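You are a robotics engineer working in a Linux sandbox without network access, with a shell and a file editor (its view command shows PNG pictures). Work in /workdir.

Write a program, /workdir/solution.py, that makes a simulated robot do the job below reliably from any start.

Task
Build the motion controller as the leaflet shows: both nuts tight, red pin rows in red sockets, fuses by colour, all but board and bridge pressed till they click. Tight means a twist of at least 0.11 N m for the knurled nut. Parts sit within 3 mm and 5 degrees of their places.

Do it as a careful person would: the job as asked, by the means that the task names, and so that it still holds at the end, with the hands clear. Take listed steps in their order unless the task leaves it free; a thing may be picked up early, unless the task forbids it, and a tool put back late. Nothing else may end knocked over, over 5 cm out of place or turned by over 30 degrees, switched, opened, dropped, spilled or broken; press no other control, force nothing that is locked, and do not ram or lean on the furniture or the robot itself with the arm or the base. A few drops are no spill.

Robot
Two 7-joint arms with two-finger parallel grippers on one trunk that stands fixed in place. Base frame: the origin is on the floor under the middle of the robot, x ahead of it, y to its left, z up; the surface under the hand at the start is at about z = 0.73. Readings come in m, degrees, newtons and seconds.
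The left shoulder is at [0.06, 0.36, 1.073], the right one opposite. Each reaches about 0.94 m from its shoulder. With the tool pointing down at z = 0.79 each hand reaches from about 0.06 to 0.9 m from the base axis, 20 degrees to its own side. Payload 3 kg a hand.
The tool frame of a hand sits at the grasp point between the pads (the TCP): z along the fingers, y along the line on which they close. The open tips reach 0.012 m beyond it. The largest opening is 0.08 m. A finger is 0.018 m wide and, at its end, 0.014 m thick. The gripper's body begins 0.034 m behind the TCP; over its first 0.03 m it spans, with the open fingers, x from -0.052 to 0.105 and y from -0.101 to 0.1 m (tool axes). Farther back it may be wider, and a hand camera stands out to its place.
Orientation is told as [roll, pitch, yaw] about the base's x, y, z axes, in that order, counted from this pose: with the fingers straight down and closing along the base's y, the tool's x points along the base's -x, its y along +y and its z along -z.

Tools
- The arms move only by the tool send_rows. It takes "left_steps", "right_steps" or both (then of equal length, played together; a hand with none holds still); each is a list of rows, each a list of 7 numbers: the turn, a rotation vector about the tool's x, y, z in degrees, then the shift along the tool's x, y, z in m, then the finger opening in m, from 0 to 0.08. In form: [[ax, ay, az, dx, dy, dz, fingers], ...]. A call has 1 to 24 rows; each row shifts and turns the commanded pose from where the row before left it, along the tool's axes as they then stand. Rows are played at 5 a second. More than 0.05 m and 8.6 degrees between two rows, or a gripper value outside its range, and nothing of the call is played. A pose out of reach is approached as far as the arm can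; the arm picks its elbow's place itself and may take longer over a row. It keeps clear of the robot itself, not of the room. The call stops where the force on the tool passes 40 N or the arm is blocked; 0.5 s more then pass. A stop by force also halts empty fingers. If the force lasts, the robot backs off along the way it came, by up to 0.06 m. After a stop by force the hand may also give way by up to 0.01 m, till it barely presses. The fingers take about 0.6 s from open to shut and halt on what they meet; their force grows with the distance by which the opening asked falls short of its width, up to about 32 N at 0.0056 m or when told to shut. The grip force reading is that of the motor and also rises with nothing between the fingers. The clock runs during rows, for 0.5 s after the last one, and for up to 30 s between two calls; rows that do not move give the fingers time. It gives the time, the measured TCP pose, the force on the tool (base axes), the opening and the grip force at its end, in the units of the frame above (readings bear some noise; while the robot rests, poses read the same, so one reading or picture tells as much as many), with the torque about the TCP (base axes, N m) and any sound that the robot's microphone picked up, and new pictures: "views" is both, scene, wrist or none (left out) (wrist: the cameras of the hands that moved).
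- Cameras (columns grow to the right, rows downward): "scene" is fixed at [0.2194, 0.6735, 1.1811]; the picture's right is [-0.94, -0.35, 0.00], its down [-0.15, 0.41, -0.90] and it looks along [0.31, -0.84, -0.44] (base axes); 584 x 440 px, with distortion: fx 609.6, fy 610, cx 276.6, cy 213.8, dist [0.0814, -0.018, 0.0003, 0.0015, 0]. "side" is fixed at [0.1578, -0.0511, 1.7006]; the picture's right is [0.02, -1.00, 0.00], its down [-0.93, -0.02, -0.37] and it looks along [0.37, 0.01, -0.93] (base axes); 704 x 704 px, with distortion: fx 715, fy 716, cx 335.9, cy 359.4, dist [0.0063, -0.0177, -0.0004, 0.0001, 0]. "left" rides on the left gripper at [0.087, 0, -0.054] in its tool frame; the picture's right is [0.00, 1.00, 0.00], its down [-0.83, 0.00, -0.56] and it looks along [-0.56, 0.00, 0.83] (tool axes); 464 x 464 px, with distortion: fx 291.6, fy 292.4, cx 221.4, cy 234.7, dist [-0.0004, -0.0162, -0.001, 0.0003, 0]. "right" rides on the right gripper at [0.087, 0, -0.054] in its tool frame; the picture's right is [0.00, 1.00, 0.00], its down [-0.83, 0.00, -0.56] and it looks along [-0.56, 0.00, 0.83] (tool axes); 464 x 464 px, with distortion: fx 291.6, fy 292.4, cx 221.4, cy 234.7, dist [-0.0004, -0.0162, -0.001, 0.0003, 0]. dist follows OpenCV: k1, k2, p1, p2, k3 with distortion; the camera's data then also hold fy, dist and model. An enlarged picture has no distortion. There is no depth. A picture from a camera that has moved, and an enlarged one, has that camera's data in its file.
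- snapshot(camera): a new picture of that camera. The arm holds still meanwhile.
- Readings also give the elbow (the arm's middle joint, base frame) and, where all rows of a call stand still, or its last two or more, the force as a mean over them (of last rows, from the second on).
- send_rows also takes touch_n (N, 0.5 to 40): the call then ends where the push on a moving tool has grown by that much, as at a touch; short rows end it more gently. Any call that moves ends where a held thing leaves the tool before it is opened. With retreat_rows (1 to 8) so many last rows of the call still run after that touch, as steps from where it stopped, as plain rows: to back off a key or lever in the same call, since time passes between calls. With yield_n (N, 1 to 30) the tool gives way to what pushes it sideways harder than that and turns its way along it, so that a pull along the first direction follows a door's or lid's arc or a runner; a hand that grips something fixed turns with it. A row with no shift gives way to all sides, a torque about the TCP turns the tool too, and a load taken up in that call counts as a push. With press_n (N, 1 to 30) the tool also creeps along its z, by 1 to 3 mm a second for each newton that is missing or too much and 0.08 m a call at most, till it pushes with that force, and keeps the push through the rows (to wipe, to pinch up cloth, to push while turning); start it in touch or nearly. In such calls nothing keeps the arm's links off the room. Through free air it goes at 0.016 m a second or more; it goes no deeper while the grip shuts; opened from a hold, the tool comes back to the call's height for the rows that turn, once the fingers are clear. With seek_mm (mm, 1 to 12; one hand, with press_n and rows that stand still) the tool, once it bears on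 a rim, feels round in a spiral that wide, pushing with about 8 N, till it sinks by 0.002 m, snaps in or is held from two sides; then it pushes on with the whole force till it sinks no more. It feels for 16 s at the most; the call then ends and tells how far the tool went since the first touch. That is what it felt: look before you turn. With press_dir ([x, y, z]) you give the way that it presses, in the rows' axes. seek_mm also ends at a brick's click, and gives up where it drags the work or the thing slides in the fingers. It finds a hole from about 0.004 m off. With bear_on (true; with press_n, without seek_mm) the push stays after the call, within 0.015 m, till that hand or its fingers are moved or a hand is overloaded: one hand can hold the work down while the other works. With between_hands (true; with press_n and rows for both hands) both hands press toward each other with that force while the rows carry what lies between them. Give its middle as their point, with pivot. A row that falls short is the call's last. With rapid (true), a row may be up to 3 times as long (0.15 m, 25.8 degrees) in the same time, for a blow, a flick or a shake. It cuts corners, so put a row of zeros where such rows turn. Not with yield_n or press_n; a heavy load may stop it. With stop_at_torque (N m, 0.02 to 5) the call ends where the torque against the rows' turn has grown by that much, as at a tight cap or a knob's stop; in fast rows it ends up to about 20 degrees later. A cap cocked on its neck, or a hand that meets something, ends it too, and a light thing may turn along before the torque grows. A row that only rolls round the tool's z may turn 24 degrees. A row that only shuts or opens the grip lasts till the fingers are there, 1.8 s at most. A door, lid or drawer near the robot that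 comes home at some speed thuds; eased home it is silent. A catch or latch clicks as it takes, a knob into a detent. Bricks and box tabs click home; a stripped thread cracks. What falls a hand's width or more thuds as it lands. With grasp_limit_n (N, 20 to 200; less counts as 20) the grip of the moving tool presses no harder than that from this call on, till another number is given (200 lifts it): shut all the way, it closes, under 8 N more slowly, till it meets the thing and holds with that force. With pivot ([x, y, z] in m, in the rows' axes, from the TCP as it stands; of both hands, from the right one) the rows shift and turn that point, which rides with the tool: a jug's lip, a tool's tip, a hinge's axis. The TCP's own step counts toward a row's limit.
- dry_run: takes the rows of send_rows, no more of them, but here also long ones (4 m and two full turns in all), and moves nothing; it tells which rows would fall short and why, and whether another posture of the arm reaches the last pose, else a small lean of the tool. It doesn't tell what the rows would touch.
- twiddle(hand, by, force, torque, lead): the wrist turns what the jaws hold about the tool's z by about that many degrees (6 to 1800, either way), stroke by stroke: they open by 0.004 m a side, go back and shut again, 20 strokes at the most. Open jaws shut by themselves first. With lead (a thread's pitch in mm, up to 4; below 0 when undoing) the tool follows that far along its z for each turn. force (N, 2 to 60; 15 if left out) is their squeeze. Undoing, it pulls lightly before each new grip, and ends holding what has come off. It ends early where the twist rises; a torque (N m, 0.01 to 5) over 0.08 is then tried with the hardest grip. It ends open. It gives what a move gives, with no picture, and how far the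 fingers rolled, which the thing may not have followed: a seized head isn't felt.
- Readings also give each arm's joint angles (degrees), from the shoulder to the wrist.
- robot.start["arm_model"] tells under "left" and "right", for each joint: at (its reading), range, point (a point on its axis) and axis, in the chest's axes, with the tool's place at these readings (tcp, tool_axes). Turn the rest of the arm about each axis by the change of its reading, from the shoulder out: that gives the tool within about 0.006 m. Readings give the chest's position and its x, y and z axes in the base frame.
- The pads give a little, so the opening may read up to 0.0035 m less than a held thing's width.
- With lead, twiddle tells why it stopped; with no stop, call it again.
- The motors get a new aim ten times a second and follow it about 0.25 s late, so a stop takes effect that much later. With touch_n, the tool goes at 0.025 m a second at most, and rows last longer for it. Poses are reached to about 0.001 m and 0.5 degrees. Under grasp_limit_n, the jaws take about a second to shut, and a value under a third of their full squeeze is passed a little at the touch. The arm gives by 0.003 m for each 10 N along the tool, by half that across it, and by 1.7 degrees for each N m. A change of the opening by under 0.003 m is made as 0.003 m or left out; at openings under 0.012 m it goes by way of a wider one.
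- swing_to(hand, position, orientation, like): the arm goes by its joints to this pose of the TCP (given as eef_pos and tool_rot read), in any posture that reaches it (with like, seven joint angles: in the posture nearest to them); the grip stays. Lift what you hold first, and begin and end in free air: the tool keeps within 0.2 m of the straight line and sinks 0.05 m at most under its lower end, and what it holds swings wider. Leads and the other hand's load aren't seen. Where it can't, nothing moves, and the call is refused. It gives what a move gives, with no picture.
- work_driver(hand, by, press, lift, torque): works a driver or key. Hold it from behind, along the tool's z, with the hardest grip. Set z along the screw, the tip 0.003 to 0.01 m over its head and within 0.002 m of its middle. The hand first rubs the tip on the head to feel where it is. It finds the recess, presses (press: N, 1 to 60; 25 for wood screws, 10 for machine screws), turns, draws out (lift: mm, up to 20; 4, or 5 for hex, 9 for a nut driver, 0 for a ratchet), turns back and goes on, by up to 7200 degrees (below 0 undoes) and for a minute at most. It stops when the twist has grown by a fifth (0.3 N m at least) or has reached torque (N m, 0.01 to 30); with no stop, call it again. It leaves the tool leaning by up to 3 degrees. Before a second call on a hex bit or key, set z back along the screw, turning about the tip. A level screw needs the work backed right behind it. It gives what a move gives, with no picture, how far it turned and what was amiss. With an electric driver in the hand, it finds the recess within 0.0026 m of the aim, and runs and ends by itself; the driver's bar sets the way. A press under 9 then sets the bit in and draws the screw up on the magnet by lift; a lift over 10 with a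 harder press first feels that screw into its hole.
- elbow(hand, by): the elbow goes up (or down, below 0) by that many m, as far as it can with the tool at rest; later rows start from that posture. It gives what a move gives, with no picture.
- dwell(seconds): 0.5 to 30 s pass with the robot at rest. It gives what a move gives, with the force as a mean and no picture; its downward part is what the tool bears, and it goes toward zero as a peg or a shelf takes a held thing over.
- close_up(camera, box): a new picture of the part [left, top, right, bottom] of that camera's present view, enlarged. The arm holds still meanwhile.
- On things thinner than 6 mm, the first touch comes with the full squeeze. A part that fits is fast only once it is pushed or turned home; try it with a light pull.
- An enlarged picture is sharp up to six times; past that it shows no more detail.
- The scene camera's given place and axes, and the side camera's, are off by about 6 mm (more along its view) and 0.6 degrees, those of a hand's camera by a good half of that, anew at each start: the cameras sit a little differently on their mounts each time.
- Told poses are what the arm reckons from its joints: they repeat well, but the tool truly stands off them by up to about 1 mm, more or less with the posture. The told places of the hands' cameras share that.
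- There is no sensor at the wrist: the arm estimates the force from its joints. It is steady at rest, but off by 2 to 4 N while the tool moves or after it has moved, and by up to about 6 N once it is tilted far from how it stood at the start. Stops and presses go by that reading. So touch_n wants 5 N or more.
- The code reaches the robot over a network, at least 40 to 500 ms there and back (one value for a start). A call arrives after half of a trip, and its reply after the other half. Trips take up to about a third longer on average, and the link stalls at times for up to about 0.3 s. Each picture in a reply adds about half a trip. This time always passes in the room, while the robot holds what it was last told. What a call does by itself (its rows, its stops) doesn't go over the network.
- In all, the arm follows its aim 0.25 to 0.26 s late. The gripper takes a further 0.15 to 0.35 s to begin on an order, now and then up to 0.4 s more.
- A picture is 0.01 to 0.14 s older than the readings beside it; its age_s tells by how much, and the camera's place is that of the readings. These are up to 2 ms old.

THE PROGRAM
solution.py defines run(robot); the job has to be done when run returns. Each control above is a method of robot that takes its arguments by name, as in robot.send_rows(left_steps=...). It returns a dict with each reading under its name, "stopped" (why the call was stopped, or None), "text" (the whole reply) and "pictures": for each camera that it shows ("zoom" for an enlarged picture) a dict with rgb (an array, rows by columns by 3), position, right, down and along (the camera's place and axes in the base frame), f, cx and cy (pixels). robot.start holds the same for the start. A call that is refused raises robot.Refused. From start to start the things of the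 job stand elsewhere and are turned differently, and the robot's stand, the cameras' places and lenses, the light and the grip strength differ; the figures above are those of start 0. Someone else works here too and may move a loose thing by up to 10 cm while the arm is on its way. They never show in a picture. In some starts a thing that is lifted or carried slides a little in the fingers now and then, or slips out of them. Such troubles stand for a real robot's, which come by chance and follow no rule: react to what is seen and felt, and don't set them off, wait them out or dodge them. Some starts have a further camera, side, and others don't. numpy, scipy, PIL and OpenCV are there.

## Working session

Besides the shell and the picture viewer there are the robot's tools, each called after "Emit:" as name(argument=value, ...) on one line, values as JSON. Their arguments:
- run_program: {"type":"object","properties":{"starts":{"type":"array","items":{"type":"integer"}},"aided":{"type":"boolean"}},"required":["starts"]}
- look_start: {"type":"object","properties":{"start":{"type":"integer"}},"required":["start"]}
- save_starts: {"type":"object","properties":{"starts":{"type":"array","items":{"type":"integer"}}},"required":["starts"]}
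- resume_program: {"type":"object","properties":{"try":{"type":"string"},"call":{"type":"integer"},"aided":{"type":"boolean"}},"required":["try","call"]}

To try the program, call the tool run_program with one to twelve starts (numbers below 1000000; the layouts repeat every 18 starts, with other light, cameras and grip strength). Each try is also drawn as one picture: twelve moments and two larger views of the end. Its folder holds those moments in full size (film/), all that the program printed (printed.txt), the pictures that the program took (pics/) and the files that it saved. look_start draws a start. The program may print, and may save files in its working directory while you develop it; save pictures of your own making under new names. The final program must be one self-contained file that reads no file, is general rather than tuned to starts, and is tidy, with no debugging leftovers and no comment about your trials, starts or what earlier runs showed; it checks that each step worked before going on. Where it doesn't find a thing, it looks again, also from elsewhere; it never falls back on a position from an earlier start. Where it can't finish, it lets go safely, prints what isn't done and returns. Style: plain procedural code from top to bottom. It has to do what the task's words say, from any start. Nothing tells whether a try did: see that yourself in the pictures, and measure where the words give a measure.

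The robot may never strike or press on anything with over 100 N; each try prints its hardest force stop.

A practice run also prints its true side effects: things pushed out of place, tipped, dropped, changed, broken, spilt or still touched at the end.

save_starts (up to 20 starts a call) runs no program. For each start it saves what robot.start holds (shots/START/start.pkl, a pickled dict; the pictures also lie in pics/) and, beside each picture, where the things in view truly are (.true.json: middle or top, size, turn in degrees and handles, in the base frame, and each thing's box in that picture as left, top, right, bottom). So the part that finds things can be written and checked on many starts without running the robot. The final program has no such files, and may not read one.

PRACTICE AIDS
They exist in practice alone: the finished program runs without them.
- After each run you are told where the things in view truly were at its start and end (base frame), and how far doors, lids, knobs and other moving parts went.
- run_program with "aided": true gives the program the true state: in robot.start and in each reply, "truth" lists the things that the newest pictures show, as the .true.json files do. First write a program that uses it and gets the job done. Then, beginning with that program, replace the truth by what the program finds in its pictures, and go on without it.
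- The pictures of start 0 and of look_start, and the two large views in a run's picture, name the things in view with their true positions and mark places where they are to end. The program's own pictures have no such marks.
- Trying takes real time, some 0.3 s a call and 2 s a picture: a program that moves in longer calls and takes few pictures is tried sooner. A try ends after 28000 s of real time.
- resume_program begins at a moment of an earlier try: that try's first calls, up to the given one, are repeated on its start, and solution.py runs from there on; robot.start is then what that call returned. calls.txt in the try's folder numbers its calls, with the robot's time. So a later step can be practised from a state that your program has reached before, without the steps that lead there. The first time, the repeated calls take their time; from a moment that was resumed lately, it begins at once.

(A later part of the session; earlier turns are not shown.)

```bash
cd /workdir && cat src/j_handle.py src/k_seat.py
```

```text
# ---------------------------------------------------------------------------------------------
# Picking parts up, passing them over and putting them down
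# ---------------------------------------------------------------------------------------------

def is_holding(hand, width):
    gap = float(reading(hand, "finger_gap"))
    return max(width - 4.5 * MM, 1.2 * MM) < gap < width + 2 * MM


def check_held(hand, by_sight=True):
    """Makes sure by feel and by sight that the part is in the hand, and measures it there."""
    arm = arms[hand]
    kind = arm["thing"]["kind"]
    if not is_holding(hand, arm["width"]):
        raise Trouble(f"the {kind} has left the hand")
    if by_sight and not measure_held(hand):
        raise Trouble(f"the {kind} is not seen in the hand")


def close_on(hand, thing, place, grip):
    """Shuts the fingers on a part."""
    arm = arms[hand]
    held = inverse(arm["at"]) @ place
    gap = set_fingers(hand, 0)
    width = min(gap + MM, grip["width"]) if grip.get("rough") else grip["width"]
    if not is_holding(hand, width):
        set_fingers(hand, max(opened(grip, PICK_PLAY), gap + SEAT_PLAY))
        back_off(hand)
        raise Trouble(f"the fingers missed the {thing['kind']}")
    # The pads bring the part to their middle and square it up.
    error = to_vector(held @ grip["pose"]) * (1, 0, 1, 0, 1, 0)
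    arm.update(thing=thing, held=from_vector(error) @ inverse(grip["pose"]), width=width)


def let_go(hand, play):
    arm = arms[hand]
    set_fingers(hand, max(opened(arm, play), float(reading(hand, "finger_gap")) + play))
    arm.update(thing=None, held=None)


def back_off(hand, distance=BACK):
    tool = arms[hand]["at"]
    slide(hand, tool @ shift(z=-0.012), tool @ shift(z=-distance), step=0.015)


def pick(thing, way):
    """Takes the part off the table; says False if it lies otherwise than the plan supposed."""
    hand, grip, kind, planned = way["hand"], way["grip"], thing["kind"], thing["pose"]
    state["tried"].append((hand, planned @ grip["pose"]))
    swing(hand, way["start"], way["angles"], opened(grip, PICK_PLAY))
    pictures = ()
    for back in (NEAR, 0.0):
        place, pictures = measure_loose(hand, thing, pictures)
        if place is None:
            slide(hand, way["start"])
            find_again(thing)
            return False
        thing["pose"] = nearest_twin(kind, place, planned)
        tool = thing["pose"] @ grip["pose"]
        if not is_near(thing["pose"], planned, 0.006, 8):
            state["tried"].pop()
            slide(hand, way["start"])
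            return False
        if back:
            slide(hand, tool @ shift(z=-back))
    slide(hand, tool, step=0.007, touch_n=8)
    thing["lost"] = True
    close_on(hand, thing, thing["pose"], grip)
    thing["lost"] = False
    slide(hand, raised(tool, 0.008), tool @ inverse(planned @ grip["pose"]) @ way["out"], step=0.015)
    check_held(hand, by_sight=not grip.get("rough"))
    return True


def put_down(plan):
    way = plan["drop"]
    hand = way["hand"]
    arm = arms[hand]
    thing = arm["thing"]
    swing(hand, way["out"], follow(hand, way["angles"], way["out"]))
    measure_held(hand)
    tool = plan["release"] @ inverse(arm["held"])
    if not is_near(tool, plan["release"] @ way["grip"]["pose"], 0.006, 10):
        tool = plan["release"] @ way["grip"]["pose"]
    slide(hand, raised(tool, 0.014), step=0.02, touch_n=8)
    slide(hand, raised(tool, -0.002), step=0.002, touch_n=5)
    let_go(hand, PICK_PLAY)
    thing["pose"] = plan["spot"]
    back_off(hand, NEAR)
    slide(hand, tool @ inverse(plan["release"] @ way["grip"]["pose"]) @ way["start"])


def pass_over(giver, taken, meeting):
    """The other hand takes the part out of the giver's fingers."""
    taker, thing = OTHER[giver], arms[giver]["thing"]
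    kind = thing["kind"]
    swing(giver, meeting["place"] @ inverse(arms[giver]["held"]), meeting["angles"][giver])
    check_held(giver)
    given = dict(pose=inverse(arms[giver]["held"]), width=arms[giver]["width"])
    grips = [dict(taken, pose=taken["pose"] @ shift(z=-back * MM)) for back in (0, 1, 2)]
    taken = next((grip for grip in grips if hands_clear(given, grip) > 1.5 * MM), None)
    if taken is None:
        raise Trouble(f"the {kind} sits too deep in the fingers")
    swing(taker, thing["pose"] @ taken["pose"] @ shift(z=-BACK), meeting["angles"][taker], opened(taken, PICK_PLAY))
    pictures = []
    for reach, back in ((0.008, NEAR), (0.003, 0.0)):
        pictures.append(look_at(taker, outline(kind, thing["pose"]), reach + 0.003))
        axes = arms[taker]["at"][:3, :3]
        place, score, _ = identify(pictures, thing, taker, [thing["pose"]], reach, (2, 2, 1.5, 1.5, 1.5, 1.5), axes,
                                   axes[:, 2])
        if score <= LIKELY:
            back_off(taker)
            raise Trouble(f"the {kind} is not seen in the other hand")
        thing["pose"] = place
        slide(taker, place @ taken["pose"] @ shift(z=-back), step=0.015 if back else 0.007, touch_n=None if back else 8)
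    close_on(taker, thing, place, taken)
    let_go(giver, PICK_PLAY)
    back_off(giver)
    if kind in FUSES and is_holding(taker, taken["width"]):
        return look_across(taker)
    park(giver)
    check_held(taker)


def rake(thing, plan):
    """Draws a part over the table with the shut fingers, and looks where it has come to lie."""
    hand = plan["hand"]
    swing(hand, plan["start"], plan["angles"], WIDEST / 2)
    place, _ = measure_loose(hand, thing)
    if place is not None and is_near(nearest_twin(thing["kind"], place, thing["pose"]), thing["pose"], 0.005, 15):
        change = pose(centre_of(thing["kind"], place) - centre_of(thing["kind"], thing["pose"]))
        set_fingers(hand, 0)
        slide(hand, change @ plan["tool"] @ shift(z=-NEAR))
        if not slide(hand, change @ plan["tool"], step=0.005, touch_n=6):
            slide(hand, raised(arms[hand]["at"], MM))
        slide(hand, pose(plan["way"] * RAKE) @ arms[hand]["at"], step=0.005, touch_n=10)
        slide(hand, pose(-plan["way"] * 0.008) @ arms[hand]["at"], raised(arms[hand]["at"], LIFT))
        thing["pose"] = pose(plan["way"] * (RAKE - 0.005)) @ place
    if not measure_anew(thing, thing["pose"]):
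        find_again(thing)


def make_way(thing, depth):
    """Frees a part that can't be gripped: moves the one that hems it in, or draws it out. Says if it found a way."""
    near = neighbours(thing) if depth < 2 else []
    blockers = (other for other in near if ways_to_lift(thing["kind"], thing["pose"], surroundings(thing, other)))
    blocker = next(blockers, None)
    plan = None if blocker else raking_plan(thing)
    if plan:
        rake(thing, plan)
    elif near:
        relocate(blocker or near[0], depth + 1)
    return bool(plan or near)


def relocate(thing, depth=0):
    """Moves a part to where there is a plan for it."""
    kind = thing["kind"]
    for _ in range(5):
        picks = ways_to_lift(kind, thing["pose"], surroundings(thing))
        plan = picks and moving_plan(thing, picks, ways_to_seat(thing, seat_of(last_step(kind))), foreseen(thing))
        if plan and pick(thing, plan["pick"]):
            return put_down(plan)
        if not plan and not make_way(thing, depth):
            break
    thing["lost"] = True
    raise Trouble(f"the {kind} can't be moved")


def make_room():
    """Has a closer look at fuses by the rack, and moves the parts that the growing controller would hem in."""
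    for thing in loose_parts():
        lumps = placed(thing["pose"], BULK[thing["kind"]])
        gaps = {kind: clearance(lumps, placed(all_of(kind)[0]["pose"], BULK[kind]), 0.2) for kind in ("rack", "power supply")}
        if thing["kind"] in FUSES and gaps["rack"] < 0.005 and not measure_anew(thing, thing["pose"]):
            find_again(thing)
        if gaps["power supply"] < 0.12:
            picks = ways_to_lift(thing["kind"], thing["pose"], foreseen(thing, *loose_parts()))
            if not any(way["cost"] < 6 for way in picks):
                relocate(thing)


def lay_down(hand):
    """Puts the part in the hand on a free spot of the table: flat if it hangs nearly so, else as it hangs."""
    arm = arms[hand]
    thing = arm["thing"]
    picks = [dict(hand=hand, grip=dict(pose=inverse(arm["held"]), width=arm["width"], cost=0), cost=0)]
    hanging = pose(rotation=(FINGERS_DOWN @ arm["held"])[:3, :3])
    flat = ways_to_rest(thing["kind"], hanging)[0]
    plans = ((flat[2, :3] @ hanging[2, :3] > 0.8 and ways_to_lay(thing, picks, flat, most=0.05))
             or ways_to_lay(thing, picks, hanging, most=0.05))
    if not plans:
        raise Trouble(f"there is no room to lay the {thing['kind']} down")
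    put_down(plans[0])


def recover():
    """Lays down what the hands still hold, and finds the parts that are astray."""
    for hand, arm in arms.items():
        thing = arm["thing"]
        if thing is None:
            continue
        if reading(hand, "finger_gap") > 1.2 * MM:
            lay_down(hand)
        else:
            thing["pose"] = resting(thing["kind"], (arm["at"] @ arm["held"])[:2, 3], WAYS_TO_LIE[thing["kind"]][0])
            let_go(hand, PICK_PLAY)
        thing["lost"] = True
    for thing in things:
        if thing["lost"]:
            find_again(thing)


def fetch(step):
    """Gets a part for this step into a hand, in a grip in which it can be seated; gives the way to its seat."""
    kind = STEPS[step][0]
    for thing in loose_parts():
        # A small part that has fallen on another thing is first taken back to the table.
        if thing["kind"] not in LARGE and lowest_point(thing["kind"], thing["pose"]) > state["table"] + 7 * MM:
            relocate(thing)
    for _ in range(8):
        loose = [thing for thing in all_of(kind) if not thing["seated"]]
        endings = ways_to_seat(loose[0], seat_of(step))
        if not endings:
            raise Trouble(f"no hand reaches the seat of the {kind}")
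        for thing in loose:
            plan = best_plan(kind, thing["pose"], endings, surroundings(thing))
            if plan:
                break
        else:
            relocate(loose[0])
            continue
        if pick(thing, plan["pick"]):
            if "meeting" in plan:
                pass_over(plan["pick"]["hand"], plan["taken"], plan["meeting"])
            ending, grip = plan["ending"], plan.get("taken", plan["pick"]["grip"])
            return dict(ending, twin=ending["twin"] @ ending["grip"]["pose"] @ inverse(grip["pose"]))
    raise Trouble(f"the {kind} could not be taken")


# ---------------------------------------------------------------------------------------------
# Seating parts
# ---------------------------------------------------------------------------------------------

# How far above its seat a part begins to meet what it is seated on, and how near it comes once it has entered (mm).
ENTRY = {"board": (12, 1.5), "nut": (10.4, 6.5), "driver": (6, 3.2), "block": (8, 3.5), "radio": (6.7, 3.2),
         "post": (12.3, 4.5), "bridge": (10.3, 1.8), "fan": (6, 3.2), **dict.fromkeys(FUSES, (6.8, 3.5))}
SILENT = ("board", "bridge", "nut")
# How far above its seat a nut takes the thread, and the thread's pitch.
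NUT_HEIGHT, PITCH = 4.4 * MM, 0.7 * MM
# The twist (N m) and the angle with which a nut is tried.
TIGHT, TRIAL = 0.13, 30


def height_over(hand, tool):
    return arms[hand]["at"][2, 3] - tool[2, 3]


def has_clicked():
    return "snap" in state["heard"] or "click" in state["heard"]


def push_down(hand, force, **options):
    arm = arms[hand]
    down = (arm["at"][:3, :3].T @ (0, 0, -1)).tolist()
    rows = {hand + "_steps": [[0.0] * 6 + [arm["opening"]]] * 8}
    settle(hand, state["robot"].send_rows(**rows, press_n=force, press_dir=down, **(options or dict(yield_n=2))))


def bring_over(step, way):
    """Brings the part in the hand just above its seat; gives the tool's pose once it is home, or None if in doubt."""
    hand = way["hand"]
    arm = arms[hand]
    kind, before = arm["thing"]["kind"], arm["held"]
    entry = ENTRY[kind][0] * MM
    stages = ((0.006, entry + 0.006), (0.0, entry + 0.002))
    swing(hand, way["start"], way["angles"])
    if kind == "board":
        # The board hides the power supply from a camera right above it.
        stages = ((0.006, way["start"][2, 3] - (seat_of(step) @ inverse(before))[2, 3]),)
        slide(hand, max((way["start"] @ shift(y=aside) for aside in (0.075, -0.075)),
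                        key=lambda tool: clearance(placed(tool, present_tool(hand)), state["room"][1:], 0.3)))
    for reach, height in stages:
        check_held(hand)
        if not is_near(before, arm["held"], 0.002, 5):
            return None
        if not measure_controller(hand, seat_of(step), reach):
            find_controller()
            return None
        home = seat_of(step) @ way["twin"] @ inverse(arm["held"])
        slide(hand, raised(home, height), step=0.015 if reach else 0.003)
    if kind == "board":
        slide(hand, raised(home, entry + 0.002), step=0.007)
    return home


def lower(hand, home, seeking):
    """Lowers the held part till it touches; once it is in the mouth of its seat, presses it with growing force."""
    kind = arms[hand]["thing"]["kind"]
    entry, entered = np.array(ENTRY[kind]) * MM
    state["heard"] = ""
    depth, step = (NUT_HEIGHT - MM, MM) if kind == "nut" else (-2 * MM, 2 * MM)
    slide(hand, raised(home, depth), step=step, touch_n=5)
    if seeking and height_over(hand, home) > entry - MM:
        push_down(hand, 8, seek_mm=2.5)
    for force in (8, 12) if kind in SILENT else (8, 14, 20, 27):
        if not has_clicked() and (entered if kind in SILENT else -2 * MM) < height_over(hand, home) < entry - MM:
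            push_down(hand, force)
    if seeking and kind in SILENT and entered < height_over(hand, home) < entry - MM:
        push_down(hand, 8, seek_mm=2.5)


def enter(step, way):
    """Puts the part in the hand into its seat, measuring again where it meets a rim."""
    hand = way["hand"]
    arm = arms[hand]
    kind = arm["thing"]["kind"]
    park(OTHER[hand])
    for attempt in range(6):
        if attempt and kind not in LARGE:
            look_across(hand)
        grip = dict(pose=inverse(arm["held"]), width=arm["width"], cost=0)
        tool = seat_of(step) @ way["twin"] @ grip["pose"]
        if not is_near(raised(tool, way["start"][2, 3] - tool[2, 3]), way["start"], 0.008, 10):
            way = (way_to_seat(hand, kind, seat_of(step), grip, surroundings())
                   or way_to_seat(hand, kind, seat_of(step), grip, obstacles()))
            if way is None:
                break
        home = bring_over(step, way)
        if home is None:
            continue
        lower(hand, home, seeking=attempt > 0)
        if kind not in SILENT:
            if has_clicked():
                return
            measure_held(hand)
        height = (arm["at"] @ arm["held"] - seat_of(step))[2, 3]
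        if height < ENTRY[kind][1] * MM and is_holding(hand, arm["width"]):
            return
        slide(hand, raised(arm["at"], 0.02))
    raise Trouble(f"the {kind} does not go into its seat")


def press_on_top(hand, thing):
    """Presses a part that has been let go with the tips of the shut fingers, till it clicks."""
    top = moved(thing["pose"], (0, 0, MODELS[thing["kind"]]["high"][:, 2].max()))
    tool = arms[hand]["at"]
    lowest_tip = moved(tool, (np.clip(-50 * tool[2, 0], -6, 6) * MM, 0, 11.5 * MM))
    tool = pose(top - lowest_tip) @ tool
    set_fingers(hand, 0)
    slide(hand, raised(tool, 0.008))
    slide(hand, raised(tool, -0.002), step=0.002, touch_n=5)
    for force in (12, 18, 24, 30):
        if not has_clicked():
            push_down(hand, force)
    slide(hand, raised(tool, 0.025))
    set_fingers(hand, WIDEST / 3)


def height_seen(hand, thing, slack):
    """How far above its seat the camera sees a part that has been let go; None if it isn't seen there."""
    picture = look_at(hand, outline(thing["kind"], thing["pose"]), 0.006)
    candidates = [raised(thing["pose"], height * MM) for height in (0, 1.5, 3, 4.5)]
    fits = [identify([picture], thing, hand, [place], 0, slack) for place in candidates]
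    place, score, _ = max(fits, key=lambda fit: fit[2])
    return place[2, 3] - thing["pose"][2, 3] if score > SURE else None


def stroke(hand, count):
    """Turns the nut between the fingers by that many strokes."""
    opening = arms[hand]["opening"]
    back = [(-ROLL, opening)] * ROLLS
    rows = back + [(0, opening), (0, 0)] + [(ROLL, 0)] * 2 * ROLLS + [(0, 0), (0, opening)] + back
    steps = [[0, 0, roll, 0, 0, 0, gap] for roll, gap in rows] * count
    settle(hand, state["robot"].send_rows(**{hand + "_steps": steps}))
    if state["reply"]["stopped"]:
        set_fingers(hand, opening)


def is_tight(hand):
    """Whether the nut between the fingers holds against more than the twist that counts as tight."""
    opening = arms[hand]["opening"]
    reply = state["robot"].twiddle(hand=hand, by=TRIAL, force=60, torque=TIGHT)
    settle(hand, reply)
    set_fingers(hand, opening)
    return "torque asked for" in (reply["stopped"] or "")


def tighten(hand, thing, step):
    """Runs the nut down its stud, stroke by stroke, till it is seen to be down and felt to be tight."""
    arm = arms[hand]
    opening = arm["opening"]
    grip = min((raised(top_grips("nut")[0]["pose"] @ side, NUT_HEIGHT) for side in (np.eye(4), HALF_TURN)),
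               key=lambda one: apart(seat_of(step) @ one, arm["at"])[1])
    slide(hand, seat_of(step) @ grip)
    # The twist is tried on the side that is away from the drivers' sockets.
    aside = turn("z", -TRIAL if STEPS[step][1][0, 3] < 0 else 0)
    height = NUT_HEIGHT
    for _ in range(16):
        for _ in range(int(min(height / PITCH * 90 / (ROLL * ROLLS) + 1.5, 4))):
            if not is_near(arm["at"], seat_of(step) @ grip, 0.8 * MM, 5):
                slide(hand, seat_of(step) @ grip)
            stroke(hand, 2)
        measure_controller(hand, seat_of(step), 0.004)
        thing["pose"] = seat_of(step)
        height = height_seen(hand, thing, (0.3, 0.3, 3, 0.2, 0.2, 0.1))
        slide(hand, seat_of(step) @ grip @ aside)
        if height is None:
            gap = set_fingers(hand, 0)
            set_fingers(hand, opening)
            if gap < 10 * MM:
                thing["lost"] = True
                raise Trouble("the nut has left its stud")
        height = max(height or 0, 0)
        if height < 1.2 * MM and is_tight(hand):
            return
    state["undone"].append("the tightening of a nut")


def is_home(hand, thing):
    """Whether a part that has been let go lies on its seat; one that clicks is pressed till it does."""
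    if thing["kind"] in LARGE:
        height = height_seen(hand, thing, (0.5, 0.5, 3, 1, 1, 0.5))
        return height is not None and height < 2 * MM
    if not has_clicked():
        press_on_top(hand, thing)
    return has_clicked()


def seat_part(step, way):
    hand = way["hand"]
    arm = arms[hand]
    thing = arm["thing"]
    kind = thing["kind"]
    enter(step, way)
    let_go(hand, SEAT_PLAY)
    thing.update(pose=seat_of(step), lost=False)
    if kind == "nut":
        tighten(hand, thing, step)
    slide(hand, raised(arm["at"], 0.012), raised(arm["at"], 0.03), step=0.015)
    if kind != "nut" and not is_home(hand, thing):
        thing["lost"] = True
        raise Trouble(f"the {kind} is not home in its seat")
    thing["seated"] = True


# ---------------------------------------------------------------------------------------------
# The job
# ---------------------------------------------------------------------------------------------

def carry_out(step):
    seat_part(step, fetch(step))


def persist(action, *arguments):
    """Tries an action several times, putting things right in between and keeping more or less clear of obstacles."""
    for share in (1, 1, 1, 0, 2, 0, 1):
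        state["margin"] = share * MARGIN
        try:
            recover()
            return action(*arguments)
        except Trouble as trouble:
            last = trouble
            print(f"That did not work: {trouble}.")
    raise last


def clear_hands():
    """Lays down what the hands still hold and takes them away from the work."""
    for hand in HANDS:
        for action in (lay_down, park) if arms[hand]["thing"] else (park,):
            try:
                action(hand)
            except Trouble as trouble:
                print(f"While clearing the hands: {trouble}.")
            if arms[hand]["thing"]:
                slide(hand, raised(arms[hand]["at"], state["table"] - arms[hand]["at"][2, 3]), touch_n=5)
                let_go(hand, PICK_PLAY)
                back_off(hand)


def run(robot):
    begin(robot)
    done = 0
    try:
        for action in (survey, find_controller, make_room):
            persist(action)
        for step in range(len(STEPS)):
            persist(carry_out, step)
            done += 1
    except Trouble as trouble:
        print(f"Stopped: {trouble}.")
    clear_hands()
    undone = state["undone"] + [kind for kind, _ in STEPS[done:]]
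    print("Not done: " + ", ".join(undone) + "." if undone else "The motion controller is built.")
```

View /workdir/runs/044_start3/film.png

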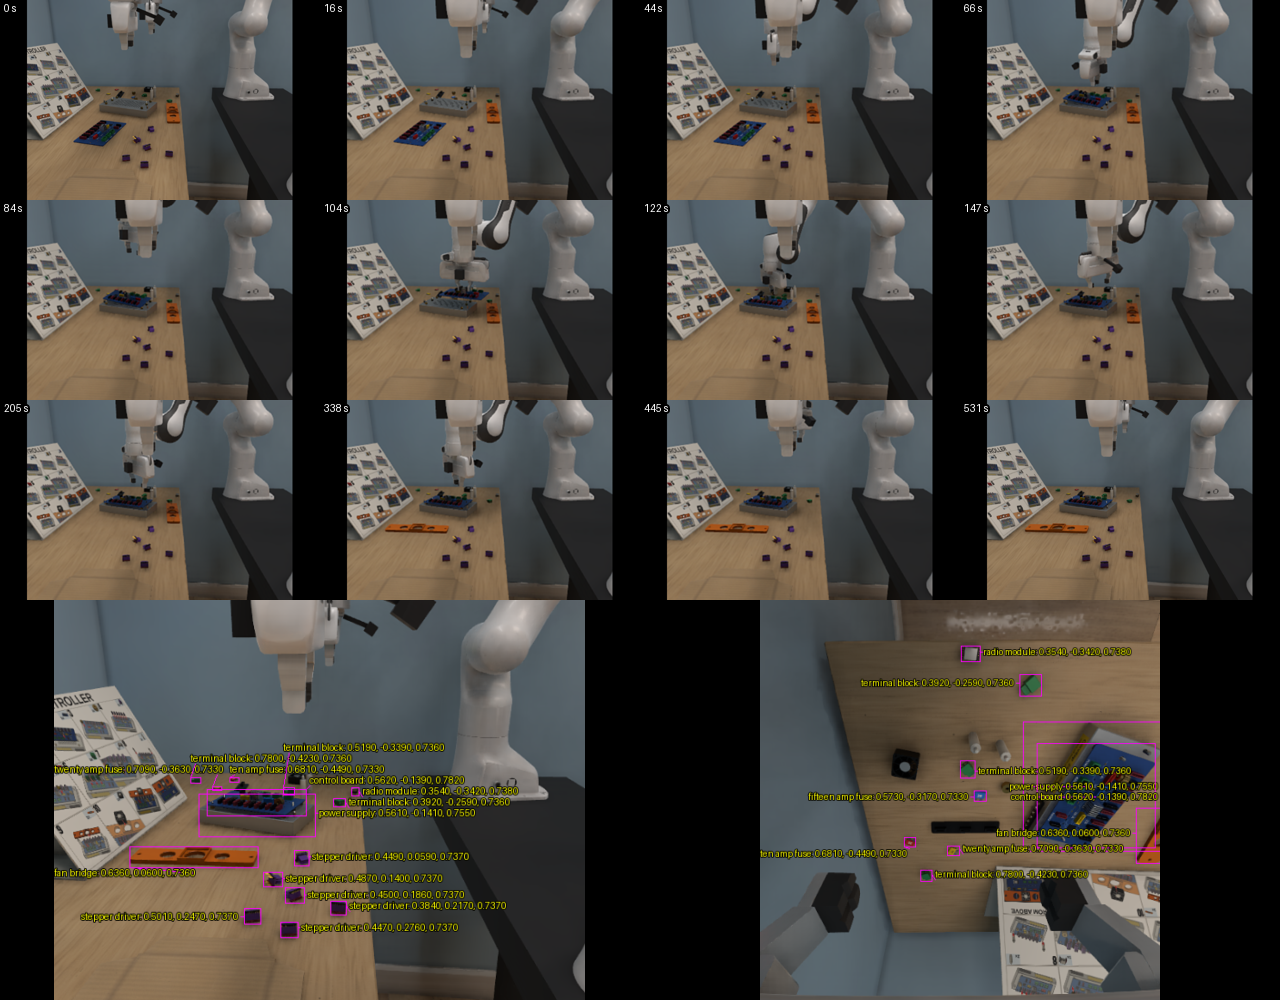

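```bash
cd /workdir && cat src/i_measure.py; cat xdrop.py xmulti.py f7.py
```

```text
# ---------------------------------------------------------------------------------------------
# Measuring parts from near by
# ---------------------------------------------------------------------------------------------

# Scores above which a part is surely measured, and above which it is taken to be where it is expected.
SURE, LIKELY = 0.42, 0.3


def joined():
    """The power supply and all that is seated on it."""
    return [thing for thing in things if thing["seated"] or thing["kind"] == "power supply"]


def scene_round(thing, hand):
    """What may hide the thing or lie behind it: the fingers and the things near it."""
    centre = centre_of(thing["kind"], thing["pose"])
    own = joined() if thing["kind"] == "controller" else [thing]
    near = [other for other in things if all(other is not one for one in own) and not other["lost"]
            and np.linalg.norm(centre_of(other["kind"], other["pose"]) - centre)
            < 0.04 + (size_of(other["kind"]) + size_of(thing["kind"])) / 2]
    hands = [one for one in HANDS if one == hand or np.linalg.norm(arms[one]["at"][:3, 3] - centre) < 0.1]
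    return [fingers_seen(one) for one in hands] + [(MODELS[other["kind"]], other["pose"]) for other in near]


def spun(kind, place, rotation):
    """The pose after a turn, given in the base frame, about the part's middle."""
    centre = centre_of(kind, place)
    return pose(centre) @ rotation @ pose(-centre) @ place


def nearest_twin(kind, place, expected):
    return min((place @ twin for twin in twins(kind)), key=lambda one: apart(one, expected)[1])


def identify(pictures, thing, hand, candidates, radius, slack, axes=None, normal=(0, 0, 1), tries=2, windows=()):
    """The pose, at or near the first or another candidate, that fits the pictures best: (pose, score, merit)."""
    model, others = MODELS[thing["kind"]], scene_round(thing, hand)
    detail = 130 if thing["kind"] in LARGE else 50
    matches = best_matches(pictures[-1], model, candidates, radius, others, normal, detail)[:tries] if radius else []
    fits = []
    for guess in candidates[:1] + [match[2] for match in matches]:
        place, edges = fit_pose(pictures, model, guess, slack, others, axes, windows=(*windows, 8, 6, 4, 2.5, 1.5))
        colours = best_matches(pictures[-1], model, [place], 0, others, normal, detail)[0][1]
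        expected = apart(place, candidates[0])[1] < 45
        fits.append((place, edges * np.clip(0.75 + colours, 0.4, 1), edges + colours / 2 + 0.04 * expected))
    return max(fits, key=lambda fit: fit[2])


def right_way_round(pictures, thing, hand, place):
    """The pose, or its half turn if the part's colours clearly fit that better."""
    if thing["kind"] in (*SYMMETRY, *LARGE):
        return place
    model, others = MODELS[thing["kind"]], scene_round(thing, hand)
    shares = [[match[1] for match in match_colours(picture, model, [place, place @ HALF_TURN], 0, others, detail=50)]
              for picture in pictures]
    return place @ HALF_TURN if np.diff(np.sum(shares, 0)) > 0.05 else place


def measure_loose(hand, thing, earlier=()):
    """The pose of a part that rests on the table, and the pictures; None if it isn't where it was."""
    kind, place = thing["kind"], thing["pose"]
    reach = 0.003 if earlier else 0.012
    pictures = [*earlier, look_at(hand, outline(kind, place), reach + 0.003)]
    round_part = SYMMETRY.get(kind) == 15 and abs(place[2, 2]) > 0.9
    turns = (0,) if earlier or round_part else (0, 2, -2, 4, -4, 6, -6, 8, -8) if kind in LARGE else range(0, 360, 10)
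    candidates = [spun(kind, place, turn("z", angle)) for angle in turns]
    place, score, _ = identify(pictures, thing, hand, candidates, reach, (3, 3, 0.5, 0.6, 0.6, 6))
    return (right_way_round(pictures, thing, hand, place) if score > LIKELY else None), pictures


def stand_over(point, height, yaw):
    """Takes a free hand to where its camera looks down at the point, leaning if it has to; gives the hand."""
    height = max(height, ceiling(obstacles()) + 0.04 - point[2])
    room = padded(airspace(), 5 * MM)
    turns = itertools.product((0, 40, -40, 80, -80, 120, -120), (0, -15, -30, -45), (0, -15, -30))
    for spin, roll, pitch in sorted(turns, key=lambda angles: np.abs(angles) @ (1, 2, 2)):
        tool = pose(point) @ turn("x", roll) @ turn("y", pitch) @ hand_pose((0, 0, height), yaw + spin)
        tool = tool @ shift(z=min(headroom(tool, tool_lumps(WIDEST), obstacles()) / tool[2, 2], 0))
        for hand in HANDS if point[1] < 0.05 else HANDS[::-1]:
            found = not arms[hand]["thing"] and access(hand, tool, WIDEST, np.vstack([room, PARKED_ARM[OTHER[hand]]]), [tool])
            if found:
                park(OTHER[hand])
                swing(hand, tool, found[1], WIDEST)
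                return hand
    raise Trouble("no hand can look at that place")


def explained(picture, thing):
    """The picture with all that the other things account for counted as background, like the table."""
    cells = np.indices((picture["size"] // 2,) * 2).T
    scene = [(MODELS[other["kind"]], other["pose"]) for other in things if other is not thing and not other["lost"]]
    met = np.maximum(cast(picture, cells.reshape(-1, 2) * 2 + 0.5, scene)[3], 0).reshape(cells.shape[:2])
    met = cv2.resize(np.uint8(met), picture["open"].shape, interpolation=cv2.INTER_NEAREST)
    shares = dict(zip(COLOURS, picture["shares"]))
    # The blue fuse has more green in it than the board.
    shares["navy"] = shares["navy"] * (picture["smooth"][..., 1] < 1.27 * picture["smooth"][..., 0])
    shares["any"] = np.max([shares[colour] for colour in ("grey", "black", "navy")], 0)
    margin = np.ones((1 + 2 * int(1 + MM * picture["f"] / (picture["pose"][2, 3] - state["table"])),) * 2, np.uint8)
    background = np.max([cv2.dilate(np.uint8(met == index), margin) * shares[COLOURS[index]] for index in np.unique(met)], 0)
    return dict(picture, shares=np.concatenate([background[None], picture["shares"][1:]]))


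def strays(kind, pictures, low, high, step):
    """Points between two corners at which two pictures show this kind's colour, the likeliest first."""
    points = np.stack(np.meshgrid(*map(np.arange, low, high, [step] * 3), indexing="ij"), -1)
    colour = COLOURS.index(KINDS[kind][1])
    votes = [values_at(picture, evidence(picture, colour, *np.array([(0, 0), picture["open"].shape])), points)
             for picture in pictures]
    score = ndimage.gaussian_filter(np.maximum(np.sort(votes, 0)[-2], 0), size_of(kind) / 7 / step, mode="constant")
    peaks = (score == ndimage.maximum_filter(score, int(size_of(kind) / step))) & (score > 0.08)
    return list(points[peaks][np.argsort(-score[peaks])])


def attitudes(kind):
    """Turns, evenly spread, in which a part may come to lie on other things."""
    tilts, step = ((0, 12), 8) if kind in LARGE else (np.arange(0, 181, 22.5), 24)
    return [turn("z", yaw) @ turn("y", tilt) @ turn("z", spin - yaw) for tilt in tilts
            for yaw in np.linspace(0, 360, 1 + int(15 * np.sin(np.radians(tilt))), endpoint=False)
            for spin in range(0, SYMMETRY.get(kind, 360), step)]


def crossing(kind, pictures, places):
    """The pose at which a part is seen in each picture as it is at that picture's own pose for it."""
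    centres = [centre_of(kind, place) for place in places]
    ways = [unit(centre - picture["pose"][:3, 3]) for centre, picture in zip(centres, pictures)]
    planes = [np.eye(3) - np.outer(way, way) for way in ways]
    point = np.linalg.solve(sum(planes), sum(plane @ centre for plane, centre in zip(planes, centres)))
    return pose(point - centres[0]) @ places[0]


def match_freely(kind, pictures, centre):
    """The poses near the centre, in any attitude, whose colours fit the pictures best."""
    model, size = MODELS[kind], size_of(kind)
    candidates = [pose(centre) @ attitude @ pose(-middle_of(model)) for attitude in attitudes(kind)]
    for radius, angle in ((size / 4, 12), (size / 12, 8), (size / 16, 5), (size / 16, 3), (size / 16, 0)):
        views = [match_colours(picture, model, candidates, radius, normal=picture["pose"][:3, 2], detail=44)
                 for picture in pictures]
        best = []
        for matches in sorted(zip(*views), key=lambda matches: -sum(match[0] for match in matches)):
            if len(best) < 10 and all(apart(nearest_twin(kind, matches[0][2], one), one)[1] > 20 for one in best):
                best.append(crossing(kind, pictures, [match[2] for match in matches]))
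        angle /= 2 if kind in LARGE else 1
        candidates = best + [spun(kind, place, turn(axis, way * angle)) for place in best for axis in "xyz" for way in (-1, 1)]
    return best


def is_exposed(pictures, thing, hand, place):
    """Whether a good part of the thing would show at this pose, rather than lie behind or in other things."""
    points, others = moved(place, MODELS[thing["kind"]]["corners"]), scene_round(thing, hand)
    shown = [cast(picture, project(picture, points), others)[0] > moved(inverse(picture["pose"]), points)[:, 2] - MM
             for picture in pictures]
    return np.mean(shown) > 0.45 and points[:, 2].min() > state["table"] - 4 * MM


def measure_anew(thing, guess):
    """Looks from two sides at a part that may lie in any way near this pose; says whether it is there."""
    kind, centre = thing["kind"], centre_of(thing["kind"], guess)
    pictures = []
    for yaw in (-35, 35):
        hand = stand_over(centre, 0.2 if kind in LARGE else 0.07, yaw)
        pictures.append(explained(look_at(hand, outline(kind, guess), 0.006 + size_of(kind) / 4), thing))
    groups = [[guess]] + [rest_poses(kind, centre, lying) for lying in WAYS_TO_LIE[kind]]
    if kind in FUSES:
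        held = [rack["pose"] @ seat for rack in all_of("rack") for seat in RACK_SEATS]
        groups += [[place] for place in held if np.linalg.norm(place[:3, 3] - centre) < 0.025]
    before, thing["pose"] = thing["pose"], guess
    fits = [identify(pictures, thing, hand, group, 0.012, (3, 3, 3, 8, 8, 8)) for group in groups]
    if max(fit[1] for fit in fits) < 0.6:
        reach = 0.01 + size_of(kind) / 2
        for point in strays(kind, pictures, centre - reach, centre + reach, reach / 15)[:1]:
            fits += [identify(pictures, thing, hand, [place], 0, (3, 3, 3, 8, 8, 8), windows=(20, 14, 10))
                     for place in match_freely(kind, pictures, point)]
    fits = [fit for fit in fits if is_exposed(pictures, thing, hand, fit[0])] + [(guess, 0, -1)]
    place, score, _ = max(fits, key=lambda fit: fit[2] + 0.04 * (fit[0][2, :3] @ guess[2, :3]))
    thing["pose"] = right_way_round(pictures, thing, hand, place) if score > SURE else before
    return score > SURE


def find_again(thing):
    """Looks for a part that isn't as it was: where it should be, round about, and all over the table."""
    kind, centre = thing["kind"], centre_of(thing["kind"], thing["pose"])
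    thing["lost"] = True
    for offset in (None, (0, 0), (0.03, 0.07)):
        if offset == (0, 0):
            find_controller()
        pictures = tour(offset) if offset else [
            picture for yaw in (-40, 40) for picture in overview(stand_over(centre - (0.05, 0, 0), 0.24, yaw))]
        cover_room(pictures)
        points = strays(kind, [explained(picture, thing) for picture in pictures[::3]],
                        (state["front"] - 0.05, -0.6, state["table"]), (0.95, 0.4, state["table"] + 0.12), 0.004)
        cover_things(pictures, thing)
        guesses = [place for score, place in search(kind, pictures, WAYS_TO_LIE[kind])[:3] if score > 0.2]
        guesses[1:1] = [pose(point - centre) @ thing["pose"] for point in points[:2]]
        for guess in guesses + ([] if offset else [thing["pose"]]):
            if measure_anew(thing, guess):
                thing["lost"] = False
                return
    raise Trouble(f"the {kind} can't be found")


def measure_held(hand, across=None):
    """Finds how the part sits in the fingers; says whether it is there.

    A picture from the side, whose pose is given in the tool's frame, makes this more exact.
    """
    arm = arms[hand]
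    thing = arm["thing"]
    picture = look_at(hand, outline(thing["kind"], arm["at"] @ arm["held"]), 0.008)
    tool, axes = arm["at"], arm["at"][:3, :3]
    thing["pose"] = tool @ arm["held"]
    angles = (0, 3, -3) if thing["kind"] in LARGE else (0, 7, -7, 15, -15) + (25, -25, 35, -35, 50, -50) * bool(across)
    candidates = [spun(thing["kind"], thing["pose"], pose(rotation=axes) @ turn("y", angle) @ pose(rotation=axes.T))
                  for angle in angles]
    if across:
        pictures = [picture, dict(across, pose=tool @ across["pose"])]
        fit = identify(pictures, thing, hand, candidates, 0.01, (3, 0.3, 3, 1, 8, 1), axes, axes[:, 1])
    else:
        kept = identify([picture], thing, hand, candidates, 0, (0.3, 0.3, 0.7, 1, 1, 1), axes)
        slid = identify([picture], thing, hand, candidates, 0.007, (0.5, 0.3, 3, 1, 4, 1), axes, axes[:, 0])
        # A fuse that is held by its faces is seen edge on, which tells little.
        doubt = 0.3 if arm["width"] < 6 * MM else 0.1
        fit = slid if slid[2] > kept[2] + doubt or kept[1] <= LIKELY else kept
    found = fit[1] > (SURE if across else LIKELY)
    if found:
        thing["pose"], arm["held"] = fit[0], inverse(tool) @ fit[0]
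    return found


def look_across(hand):
    """The other hand's camera measures the held part from the side, against the fingers that hold it."""
    other, arm = OTHER[hand], arms[hand]
    thing = arm["thing"]
    views = [turn("z", side) @ shift(z=0.012) @ turn("x", 100) @ turn("z", roll) @ shift(z=-0.17) @ inverse(MOUNT)
             for side in (0, 180) for roll in range(0, 360, 30)]
    views = [view for view in views if clearance(placed(view, hand_lumps(WIDEST)), hand_lumps(0.04)) > 0.025]
    for view in sorted(views, key=lambda view: -view[2, 2]):
        meeting = find_meeting(hand, dict(pose=np.eye(4)), dict(pose=view @ shift(z=BACK)), surroundings())
        if meeting:
            break
    else:
        raise Trouble("the hands can't meet")
    swing(hand, meeting["place"], meeting["angles"][hand])
    swing(other, meeting["place"] @ view, meeting["angles"][other])
    tool = arm["at"]
    picture = look_at(other, np.vstack([outline(thing["kind"], tool @ arm["held"]), moved(tool, [(0, 0, -0.012)])]), 0.009)
    side = np.sign(moved(inverse(tool), picture["pose"][:3, 3])[1])
    back = shift(y=side * (float(reading(hand, "finger_gap")) / 2 + 14.9 * MM))
    fits = [fit_pose([picture], FINGER_BACK, tool @ back @ shift(x * MM, 0, z * MM), (2, 8, 2, 0.3, 0.3, 0.3),
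                     axes=tool[:3, :3], windows=(10, 6, 4, 2.5, 1.5)) for x in range(-6, 7, 2) for z in range(-6, 7, 2)]
    seen, share = max(fits, key=lambda fit: fit[1])
    found = share > SURE and measure_held(hand, dict(picture, pose=back @ inverse(seen) @ picture["pose"]))
    park(other)
    if not found:
        check_held(hand)


def controller():
    """What has been built so far, as one thing."""
    supply, parts = all_of("power supply")[0], [thing for thing in things if thing["seated"]]
    pieces = SHAPES["power supply"][:-len(VENTS) if parts else None]
    pieces += [(colour, moved(inverse(supply["pose"]) @ thing["pose"], points * MM) / MM) for thing in parts
               for colour, points in SHAPES[thing["kind"]] if points[:, 2].max() > 0]
    if len(pieces) != len(MODELS.get("controller", dict(colour=()))["colour"]):
        MODELS["controller"] = make_model(pieces)
    return dict(kind="controller", pose=supply["pose"])


def move_controller(place):
    change = place @ inverse(all_of("power supply")[0]["pose"])
    for thing in joined():
        thing["pose"] = change @ thing["pose"]


def find_controller():
    """Finds the power supply, with what is on it, and which way round it stands: where it was, or round about."""
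    for reach, height, spread in ((0.02, 0.17, 6), (0.11, 0.28, 30), (0.11, 0.24, 90)):
        whole, pictures = controller(), []
        for aside in (0.05, -0.05):
            hand = stand_over(whole["pose"][:3, 3] + (-0.03, aside, 0), height, 0)
            pictures.append(look_at(hand, outline("controller", whole["pose"]), reach))
            candidates = [whole["pose"]] + [spun("controller", whole["pose"], turn("z", half + angle))
                                            for half in (0, 180) for angle in np.arange(-spread, spread + 1, 2)]
            place, score, _ = identify(pictures, whole, hand, candidates, reach, (3, 3, 1, 0.3, 0.3, 2), tries=4)
            if score > SURE:
                whole["pose"], reach, spread = place, 0.02, 2
        if score > SURE:
            return move_controller(place)
    raise Trouble("the power supply can't be found")


def measure_controller(hand, seat, reach):
    """Measures the controller again, with a closer look at a seat; says whether it is where it was."""
    whole = controller()
    pictures = [look_at(hand, outline("controller", whole["pose"]))]
    if reach < 0.002 and not (arms[hand]["thing"] and arms[hand]["thing"]["kind"] in LARGE):
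        pictures.append(look_at(hand, moved(seat, SIGNS * (0.028, 0.028, 0.005))))
    place, score, _ = identify(pictures[::-1], whole, hand, [whole["pose"]], reach, (2, 2, 1, 0.2, 0.2, 0.7))
    if score > SURE:
        move_controller(place)
    return score > SURE


_bring = bring_over
DROPPED = set()
def bring_over(step, way):
    if step in DROPS and step not in DROPPED:
        DROPPED.add(step); hand = way['hand']; rng = np.random.default_rng(step + SEED)
        swing(hand, way['start'], way['angles'])
        to = (all_of('power supply')[0]['pose'] - seat_of(step))[:3, 3] * (1, 1, 0)
        slide(hand, pose(unit(to) * 0.015 + np.r_[rng.uniform(-0.012, 0.012, 2), 0]) @ arms[hand]['at'])
        print('#%d DROP' % DEV['calls'], STEPS[step][0]); o = arms[hand]['opening']
        set_fingers(hand, arms[hand]['width'] + 0.006); set_fingers(hand, 0)
    return _bring(step, way)
_run = run
def run(robot):
    global RESUME, LAST, DROPS, SEED
    path, first, LAST, DROPS, SEED = CFG[min(CFG, key=lambda t: abs(t - robot.start['time_s']))]
    RESUME = (path, first); _run(robot)
from lg import *
ims=[]
for a in sys.argv[1:]:
    run,cs=a.split(':'); L=Log(run); ims+=[L.show(abs(int(c)),int(c)>0) for c in cs.split(',')]
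mont(ims,'v/a.jpg',min(3,len(ims)) if len(ims)!=4 else 2,340)
```

```bash
cd /workdir && ls runs/044_start3; wc runs/044_start3/trace.txt; awk 'NR>0' runs/044_start3/trace.txt | cut -c1-170 | sed -n 1,400p | grep -n -i -E "nut|did not|drop" | head -70
```

```text
calls.txt
cp_1.pkl
cp_r100.pkl
cp_r149.pkl
cp_r171.pkl
cp_r184.pkl
cp_r196.pkl
cp_r208.pkl
cp_r53.pkl
cp_stop.pkl
film
film.png
log.pkl
pics
printed.txt
solution.py
trace.txt
  213  2214 13228 runs/044_start3/trace.txt
9:#49 DROP board
12:That did not work: the board has left the hand.
48:#86 t=112 cpu=13 pick nut at [0.5809, -0.3767, 0.73] up 1.00 right cost 0.0 w 17.8
55:#95 t=124 cpu=14 enter 1 nut right
56:#97 DROP nut
58:#100 TROUBLE in enter: the nut has left the hand
59:That did not work: the nut has left the hand.
61:#101 t=133 cpu=14 find_again nut at [0.4848, -0.117, 0.73] up 1.00
62:#110 t=144 cpu=14 measure_anew nut at [0.4848, -0.117, 0.73] up 1.00
78:#114 t=150 cpu=18 relocate nut at [0.5136, -0.1198, 0.7829] up -0.01
79:#114 t=150 cpu=55 pick nut at [0.5136, -0.1198, 0.7829] up -0.01 left cost 2.6 w 17.8
81:#119 t=189 cpu=55 find_again nut at [0.5136, -0.1198, 0.7829] up -0.01
82:#128 t=198 cpu=56 measure_anew nut at [0.5136, -0.1198, 0.7829] up -0.01
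109:#149 TROUBLE in relocate: the nut can't be moved
110:That did not work: the nut can't be moved.
112:#149 t=261 cpu=169 find_again nut at [0.5138, -0.1198, 0.7829] up -0.01
113:#158 t=300 cpu=170 measure_anew nut at [0.5138, -0.1198, 0.7829] up -0.01
129:#162 t=307 cpu=173 relocate nut at [0.5136, -0.1199, 0.7832] up -0.01
130:#162 t=307 cpu=208 pick nut at [0.5136, -0.1199, 0.7832] up -0.01 right cost 3.7 w 17.8
135:#171 TROUBLE in pick: the fingers missed the nut
136:#171 TROUBLE in relocate: the fingers missed the nut
137:That did not work: the fingers missed the nut.
139:#171 t=351 cpu=209 find_again nut at [0.5133, -0.1201, 0.7826] up -0.01
140:#180 t=363 cpu=210 measure_anew nut at [0.5133, -0.1201, 0.7826] up -0.01
146:#184 t=370 cpu=210 relocate nut at [0.5096, -0.1212, 0.7826] up -0.00
147:#184 TROUBLE in relocate: the nut can't be moved
148:That did not work: the nut can't be moved.
150:#184 t=370 cpu=258 find_again nut at [0.5096, -0.1212, 0.7826] up -0.00
151:#192 t=406 cpu=259 measure_anew nut at [0.5096, -0.1212, 0.7826] up -0.00
167:#196 t=413 cpu=262 relocate nut at [0.5096, -0.1213, 0.783] up -0.03
168:#196 TROUBLE in relocate: the nut can't be moved
169:That did not work: the nut can't be moved.
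171:#196 t=413 cpu=297 find_again nut at [0.5096, -0.1213, 0.783] up -0.03
172:#204 t=449 cpu=298 measure_anew nut at [0.5096, -0.1213, 0.783] up -0.03
188:#208 t=456 cpu=302 relocate nut at [0.5097, -0.1214, 0.783] up -0.03
189:#208 TROUBLE in relocate: the nut can't be moved
190:That did not work: the nut can't be moved.
192:#208 t=456 cpu=350 find_again nut at [0.5097, -0.1214, 0.783] up -0.03
193:#216 t=492 cpu=351 measure_anew nut at [0.5097, -0.1214, 0.783] up -0.03
209:#220 t=498 cpu=354 relocate nut at [0.5095, -0.1214, 0.7835] up -0.04
210:#220 TROUBLE in relocate: the nut can't be moved
211:That did not work: the nut can't be moved.
212:Stopped: the nut can't be moved.
```

```bash
cd /workdir; export OMP_NUM_THREADS=1; sed -n 76,136p runs/044_start3/trace.txt | cut -c1-160; sed -n 100,175p runs/044_start3/calls.txt | cut -c1-130 | grep -v close_up | head -50; python3 f7.py 044_start3:112,114,118,167,168 2>&1 | tail -3
```

```text
  #114 measure_anew right [  0.2  -1.8  -0.1 -14.6  51.8   3.9] 0.33
  #114 measure_anew right [   6.5   -6.4    5.4 -110.7  -30.     0.8] 0.32
#114 t=150 cpu=18 relocate nut at [0.5136, -0.1198, 0.7829] up -0.01
#114 t=150 cpu=55 pick nut at [0.5136, -0.1198, 0.7829] up -0.01 left cost 2.6 w 17.8
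  #118 measure_loose left [-8.6  7.3  7.3 61.6 73.6  0.6] 0.29
#119 t=189 cpu=55 find_again nut at [0.5136, -0.1198, 0.7829] up -0.01
#128 t=198 cpu=56 measure_anew nut at [0.5136, -0.1198, 0.7829] up -0.01
  #132 measure_anew right [ 1.1  1.1 -3.6  0.1  4.  -0.4] 0.35
  #132 measure_anew right [ 38.5  46.    7.3  79.6 -43.7 -17.5] 0.00
  #132 measure_anew right [ 34.3  42.5   1.4  31.8 -10.  -15.1] 0.00
  #132 measure_anew right [ 28.1  43.2  10.5 126.8   5.4  57.1] 0.00
  #132 measure_anew right [ 29.5  35.3   7.3  20.4 103.1  92.6] 0.00
  #132 measure_anew right [ 6.   4.2 -0.6 -0.3 -0.3  3.6] 0.88
  #132 measure_anew right [   8.    -3.2    9.9   26.2 -129.4  -97.9] 0.37
  #132 measure_anew right [-0.5  7.8  5.9 95.6  6.3 23.4] 0.42
  #132 measure_anew right [   8.    -3.9    8.9  -35.7 -105.5  -83.2] 0.40
  #132 measure_anew right [  6.5   4.6  -0.1   2.   -3.  -19.3] 0.59
  #132 measure_anew right [   4.9   -1.7   10.6 -122.4  110.9   63.9] 0.33
  #132 measure_anew right [   5.1    1.4   13.4 -131.3  121.4   13.2] 0.37
  #132 measure_anew right [ 1.9  7.8  4.3 61.4  9.7  8.6] 0.34
  #132 measure_anew right [  0.5   7.4   9.7 124.3 -15.   33.1] 0.35
  #132 measure_anew right [-1.8  6.4  5.9 85.  -2.8 31.9] 0.41
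#132 t=205 cpu=118 relocate bridge at [0.3797, -0.1197, 0.73] up 1.00
#132 t=205 cpu=120 pick bridge at [0.3797, -0.1197, 0.73] up 1.00 left cost 0.7 w 47.1
  #136 measure_loose left [ 2.1  3.5  0.   0.1 -0.  -0. ] 0.91
  #138 measure_loose left [ 0.1  0.   0.1 -0.2  0.2  0.2] 0.81
  #140 shut gap 45.7 grip 37.5
  #140 closed gap 45.7 grip 37.5
  #142 measure_held left [ 0.1  0.1 -0.3  0.1 -0.3 -0.1] 0.73
  #142 measure_held left [ 0.1  0.1 -0.3  0.2 -0.3 -0.1] 0.73
#142 t=249 cpu=120 put_down [0.638, 0.06, 0.73]
  #144 measure_held left [ 0.   0.  -0.   0.1  0.   0. ] 0.72
  #144 measure_held left [ 0.   0.1 -0.1  0.1  0.   0. ] 0.72
#149 TROUBLE in relocate: the nut can't be moved
That did not work: the nut can't be moved.
CHECKPOINT r149 call 149 time 261.4
#149 t=261 cpu=169 find_again nut at [0.5138, -0.1198, 0.7829] up -0.01
#158 t=300 cpu=170 measure_anew nut at [0.5138, -0.1198, 0.7829] up -0.01
  #162 measure_anew right [ 0.8  1.  -3.6  1.6  3.7  0.3] 0.38
  #162 measure_anew right [ 41.3  43.5   7.4  78.5 -46.  -20.6] 0.00
  #162 measure_anew right [ 36.9  40.3   1.5  31.7 -10.7 -18.7] 0.00
  #162 measure_anew right [ 30.7  41.4  10.6 126.5   1.4  55. ] 0.00
  #162 measure_anew right [ 31.6  33.4   7.3  23.7 101.5  90.5] 0.00
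  #162 measure_anew right [ 5.8  3.8 -0.8 -0.3  0.6  1.6] 0.78
  #162 measure_anew right [   6.6   -4.     9.7   20.5 -131.4 -100.5] 0.38
  #162 measure_anew right [  3.2   9.3   8.7 103.2   8.6  14.5] 0.40
  #162 measure_anew right [   7.4   -4.5    8.8  -39.9 -105.   -84.1] 0.41
  #162 measure_anew right [   5.2   -3.    12.6 -101.5  103.5   55.5] 0.32
  #162 measure_anew right [  5.9   3.8  -0.7  -0.   -0.  -54.8] 0.90
  #162 measure_anew right [  6.2   4.3   1.5  16.1 -17.1 -38.5] 0.42
  #162 measure_anew right [   3.3   -0.8   13.  -130.2  102.5   31. ] 0.37
  #162 measure_anew right [-1.8  6.3  5.8 84.5 -8.2 32.1] 0.42
  #162 measure_anew right [ 1.4  8.5  3.6 52.  19.1  1.4] 0.33
#162 t=307 cpu=173 relocate nut at [0.5136, -0.1199, 0.7832] up -0.01
#162 t=307 cpu=208 pick nut at [0.5136, -0.1199, 0.7832] up -0.01 right cost 3.7 w 17.8
  #165 measure_loose right [-0.4  0.1  0.7  0.  -0.3  0. ] 0.77
  #167 measure_loose right [ 0.   0.4 -1.  -0.1  0.3  0.1] 0.78
  #168 send_rows STOPPED: stopped in row 3 (right hand): the force on the tool changed by as much as was asked
  #169 shut gap 0.0 grip 29.7
#171 TROUBLE in pick: the fingers missed the nut
#171 TROUBLE in relocate: the fingers missed the nut
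100 131.7 s swing_to
101 133.0 s send_rows
102 138.5 s swing_to
103 140.0 s send_rows
107 143.5 s swing_to
111 147.2 s swing_to
113 150.0 s swing_to
115 182.5 s send_rows
116 184.8 s swing_to
117 187.8 s swing_to
119 189.3 s send_rows
120 192.3 s swing_to
121 194.9 s swing_to
125 198.4 s swing_to
129 202.2 s swing_to
131 205.0 s swing_to
133 237.4 s swing_to
134 240.8 s swing_to
135 242.1 s send_rows
137 243.7 s send_rows
139 245.5 s send_rows
140 247.2 s send_rows
141 249.1 s send_rows
143 251.6 s swing_to
145 255.3 s send_rows
146 257.8 s send_rows
147 259.1 s send_rows
148 260.1 s send_rows
149 261.4 s send_rows
150 294.2 s swing_to
151 296.7 s swing_to
155 300.2 s swing_to
159 304.0 s swing_to
161 306.8 s swing_to
163 338.5 s send_rows
164 343.6 s swing_to
166 344.9 s send_rows
168 346.9 s send_rows
169 348.2 s send_rows
170 349.7 s send_rows
171 351.2 s send_rows
172 358.0 s swing_to
173 359.5 s send_rows
```

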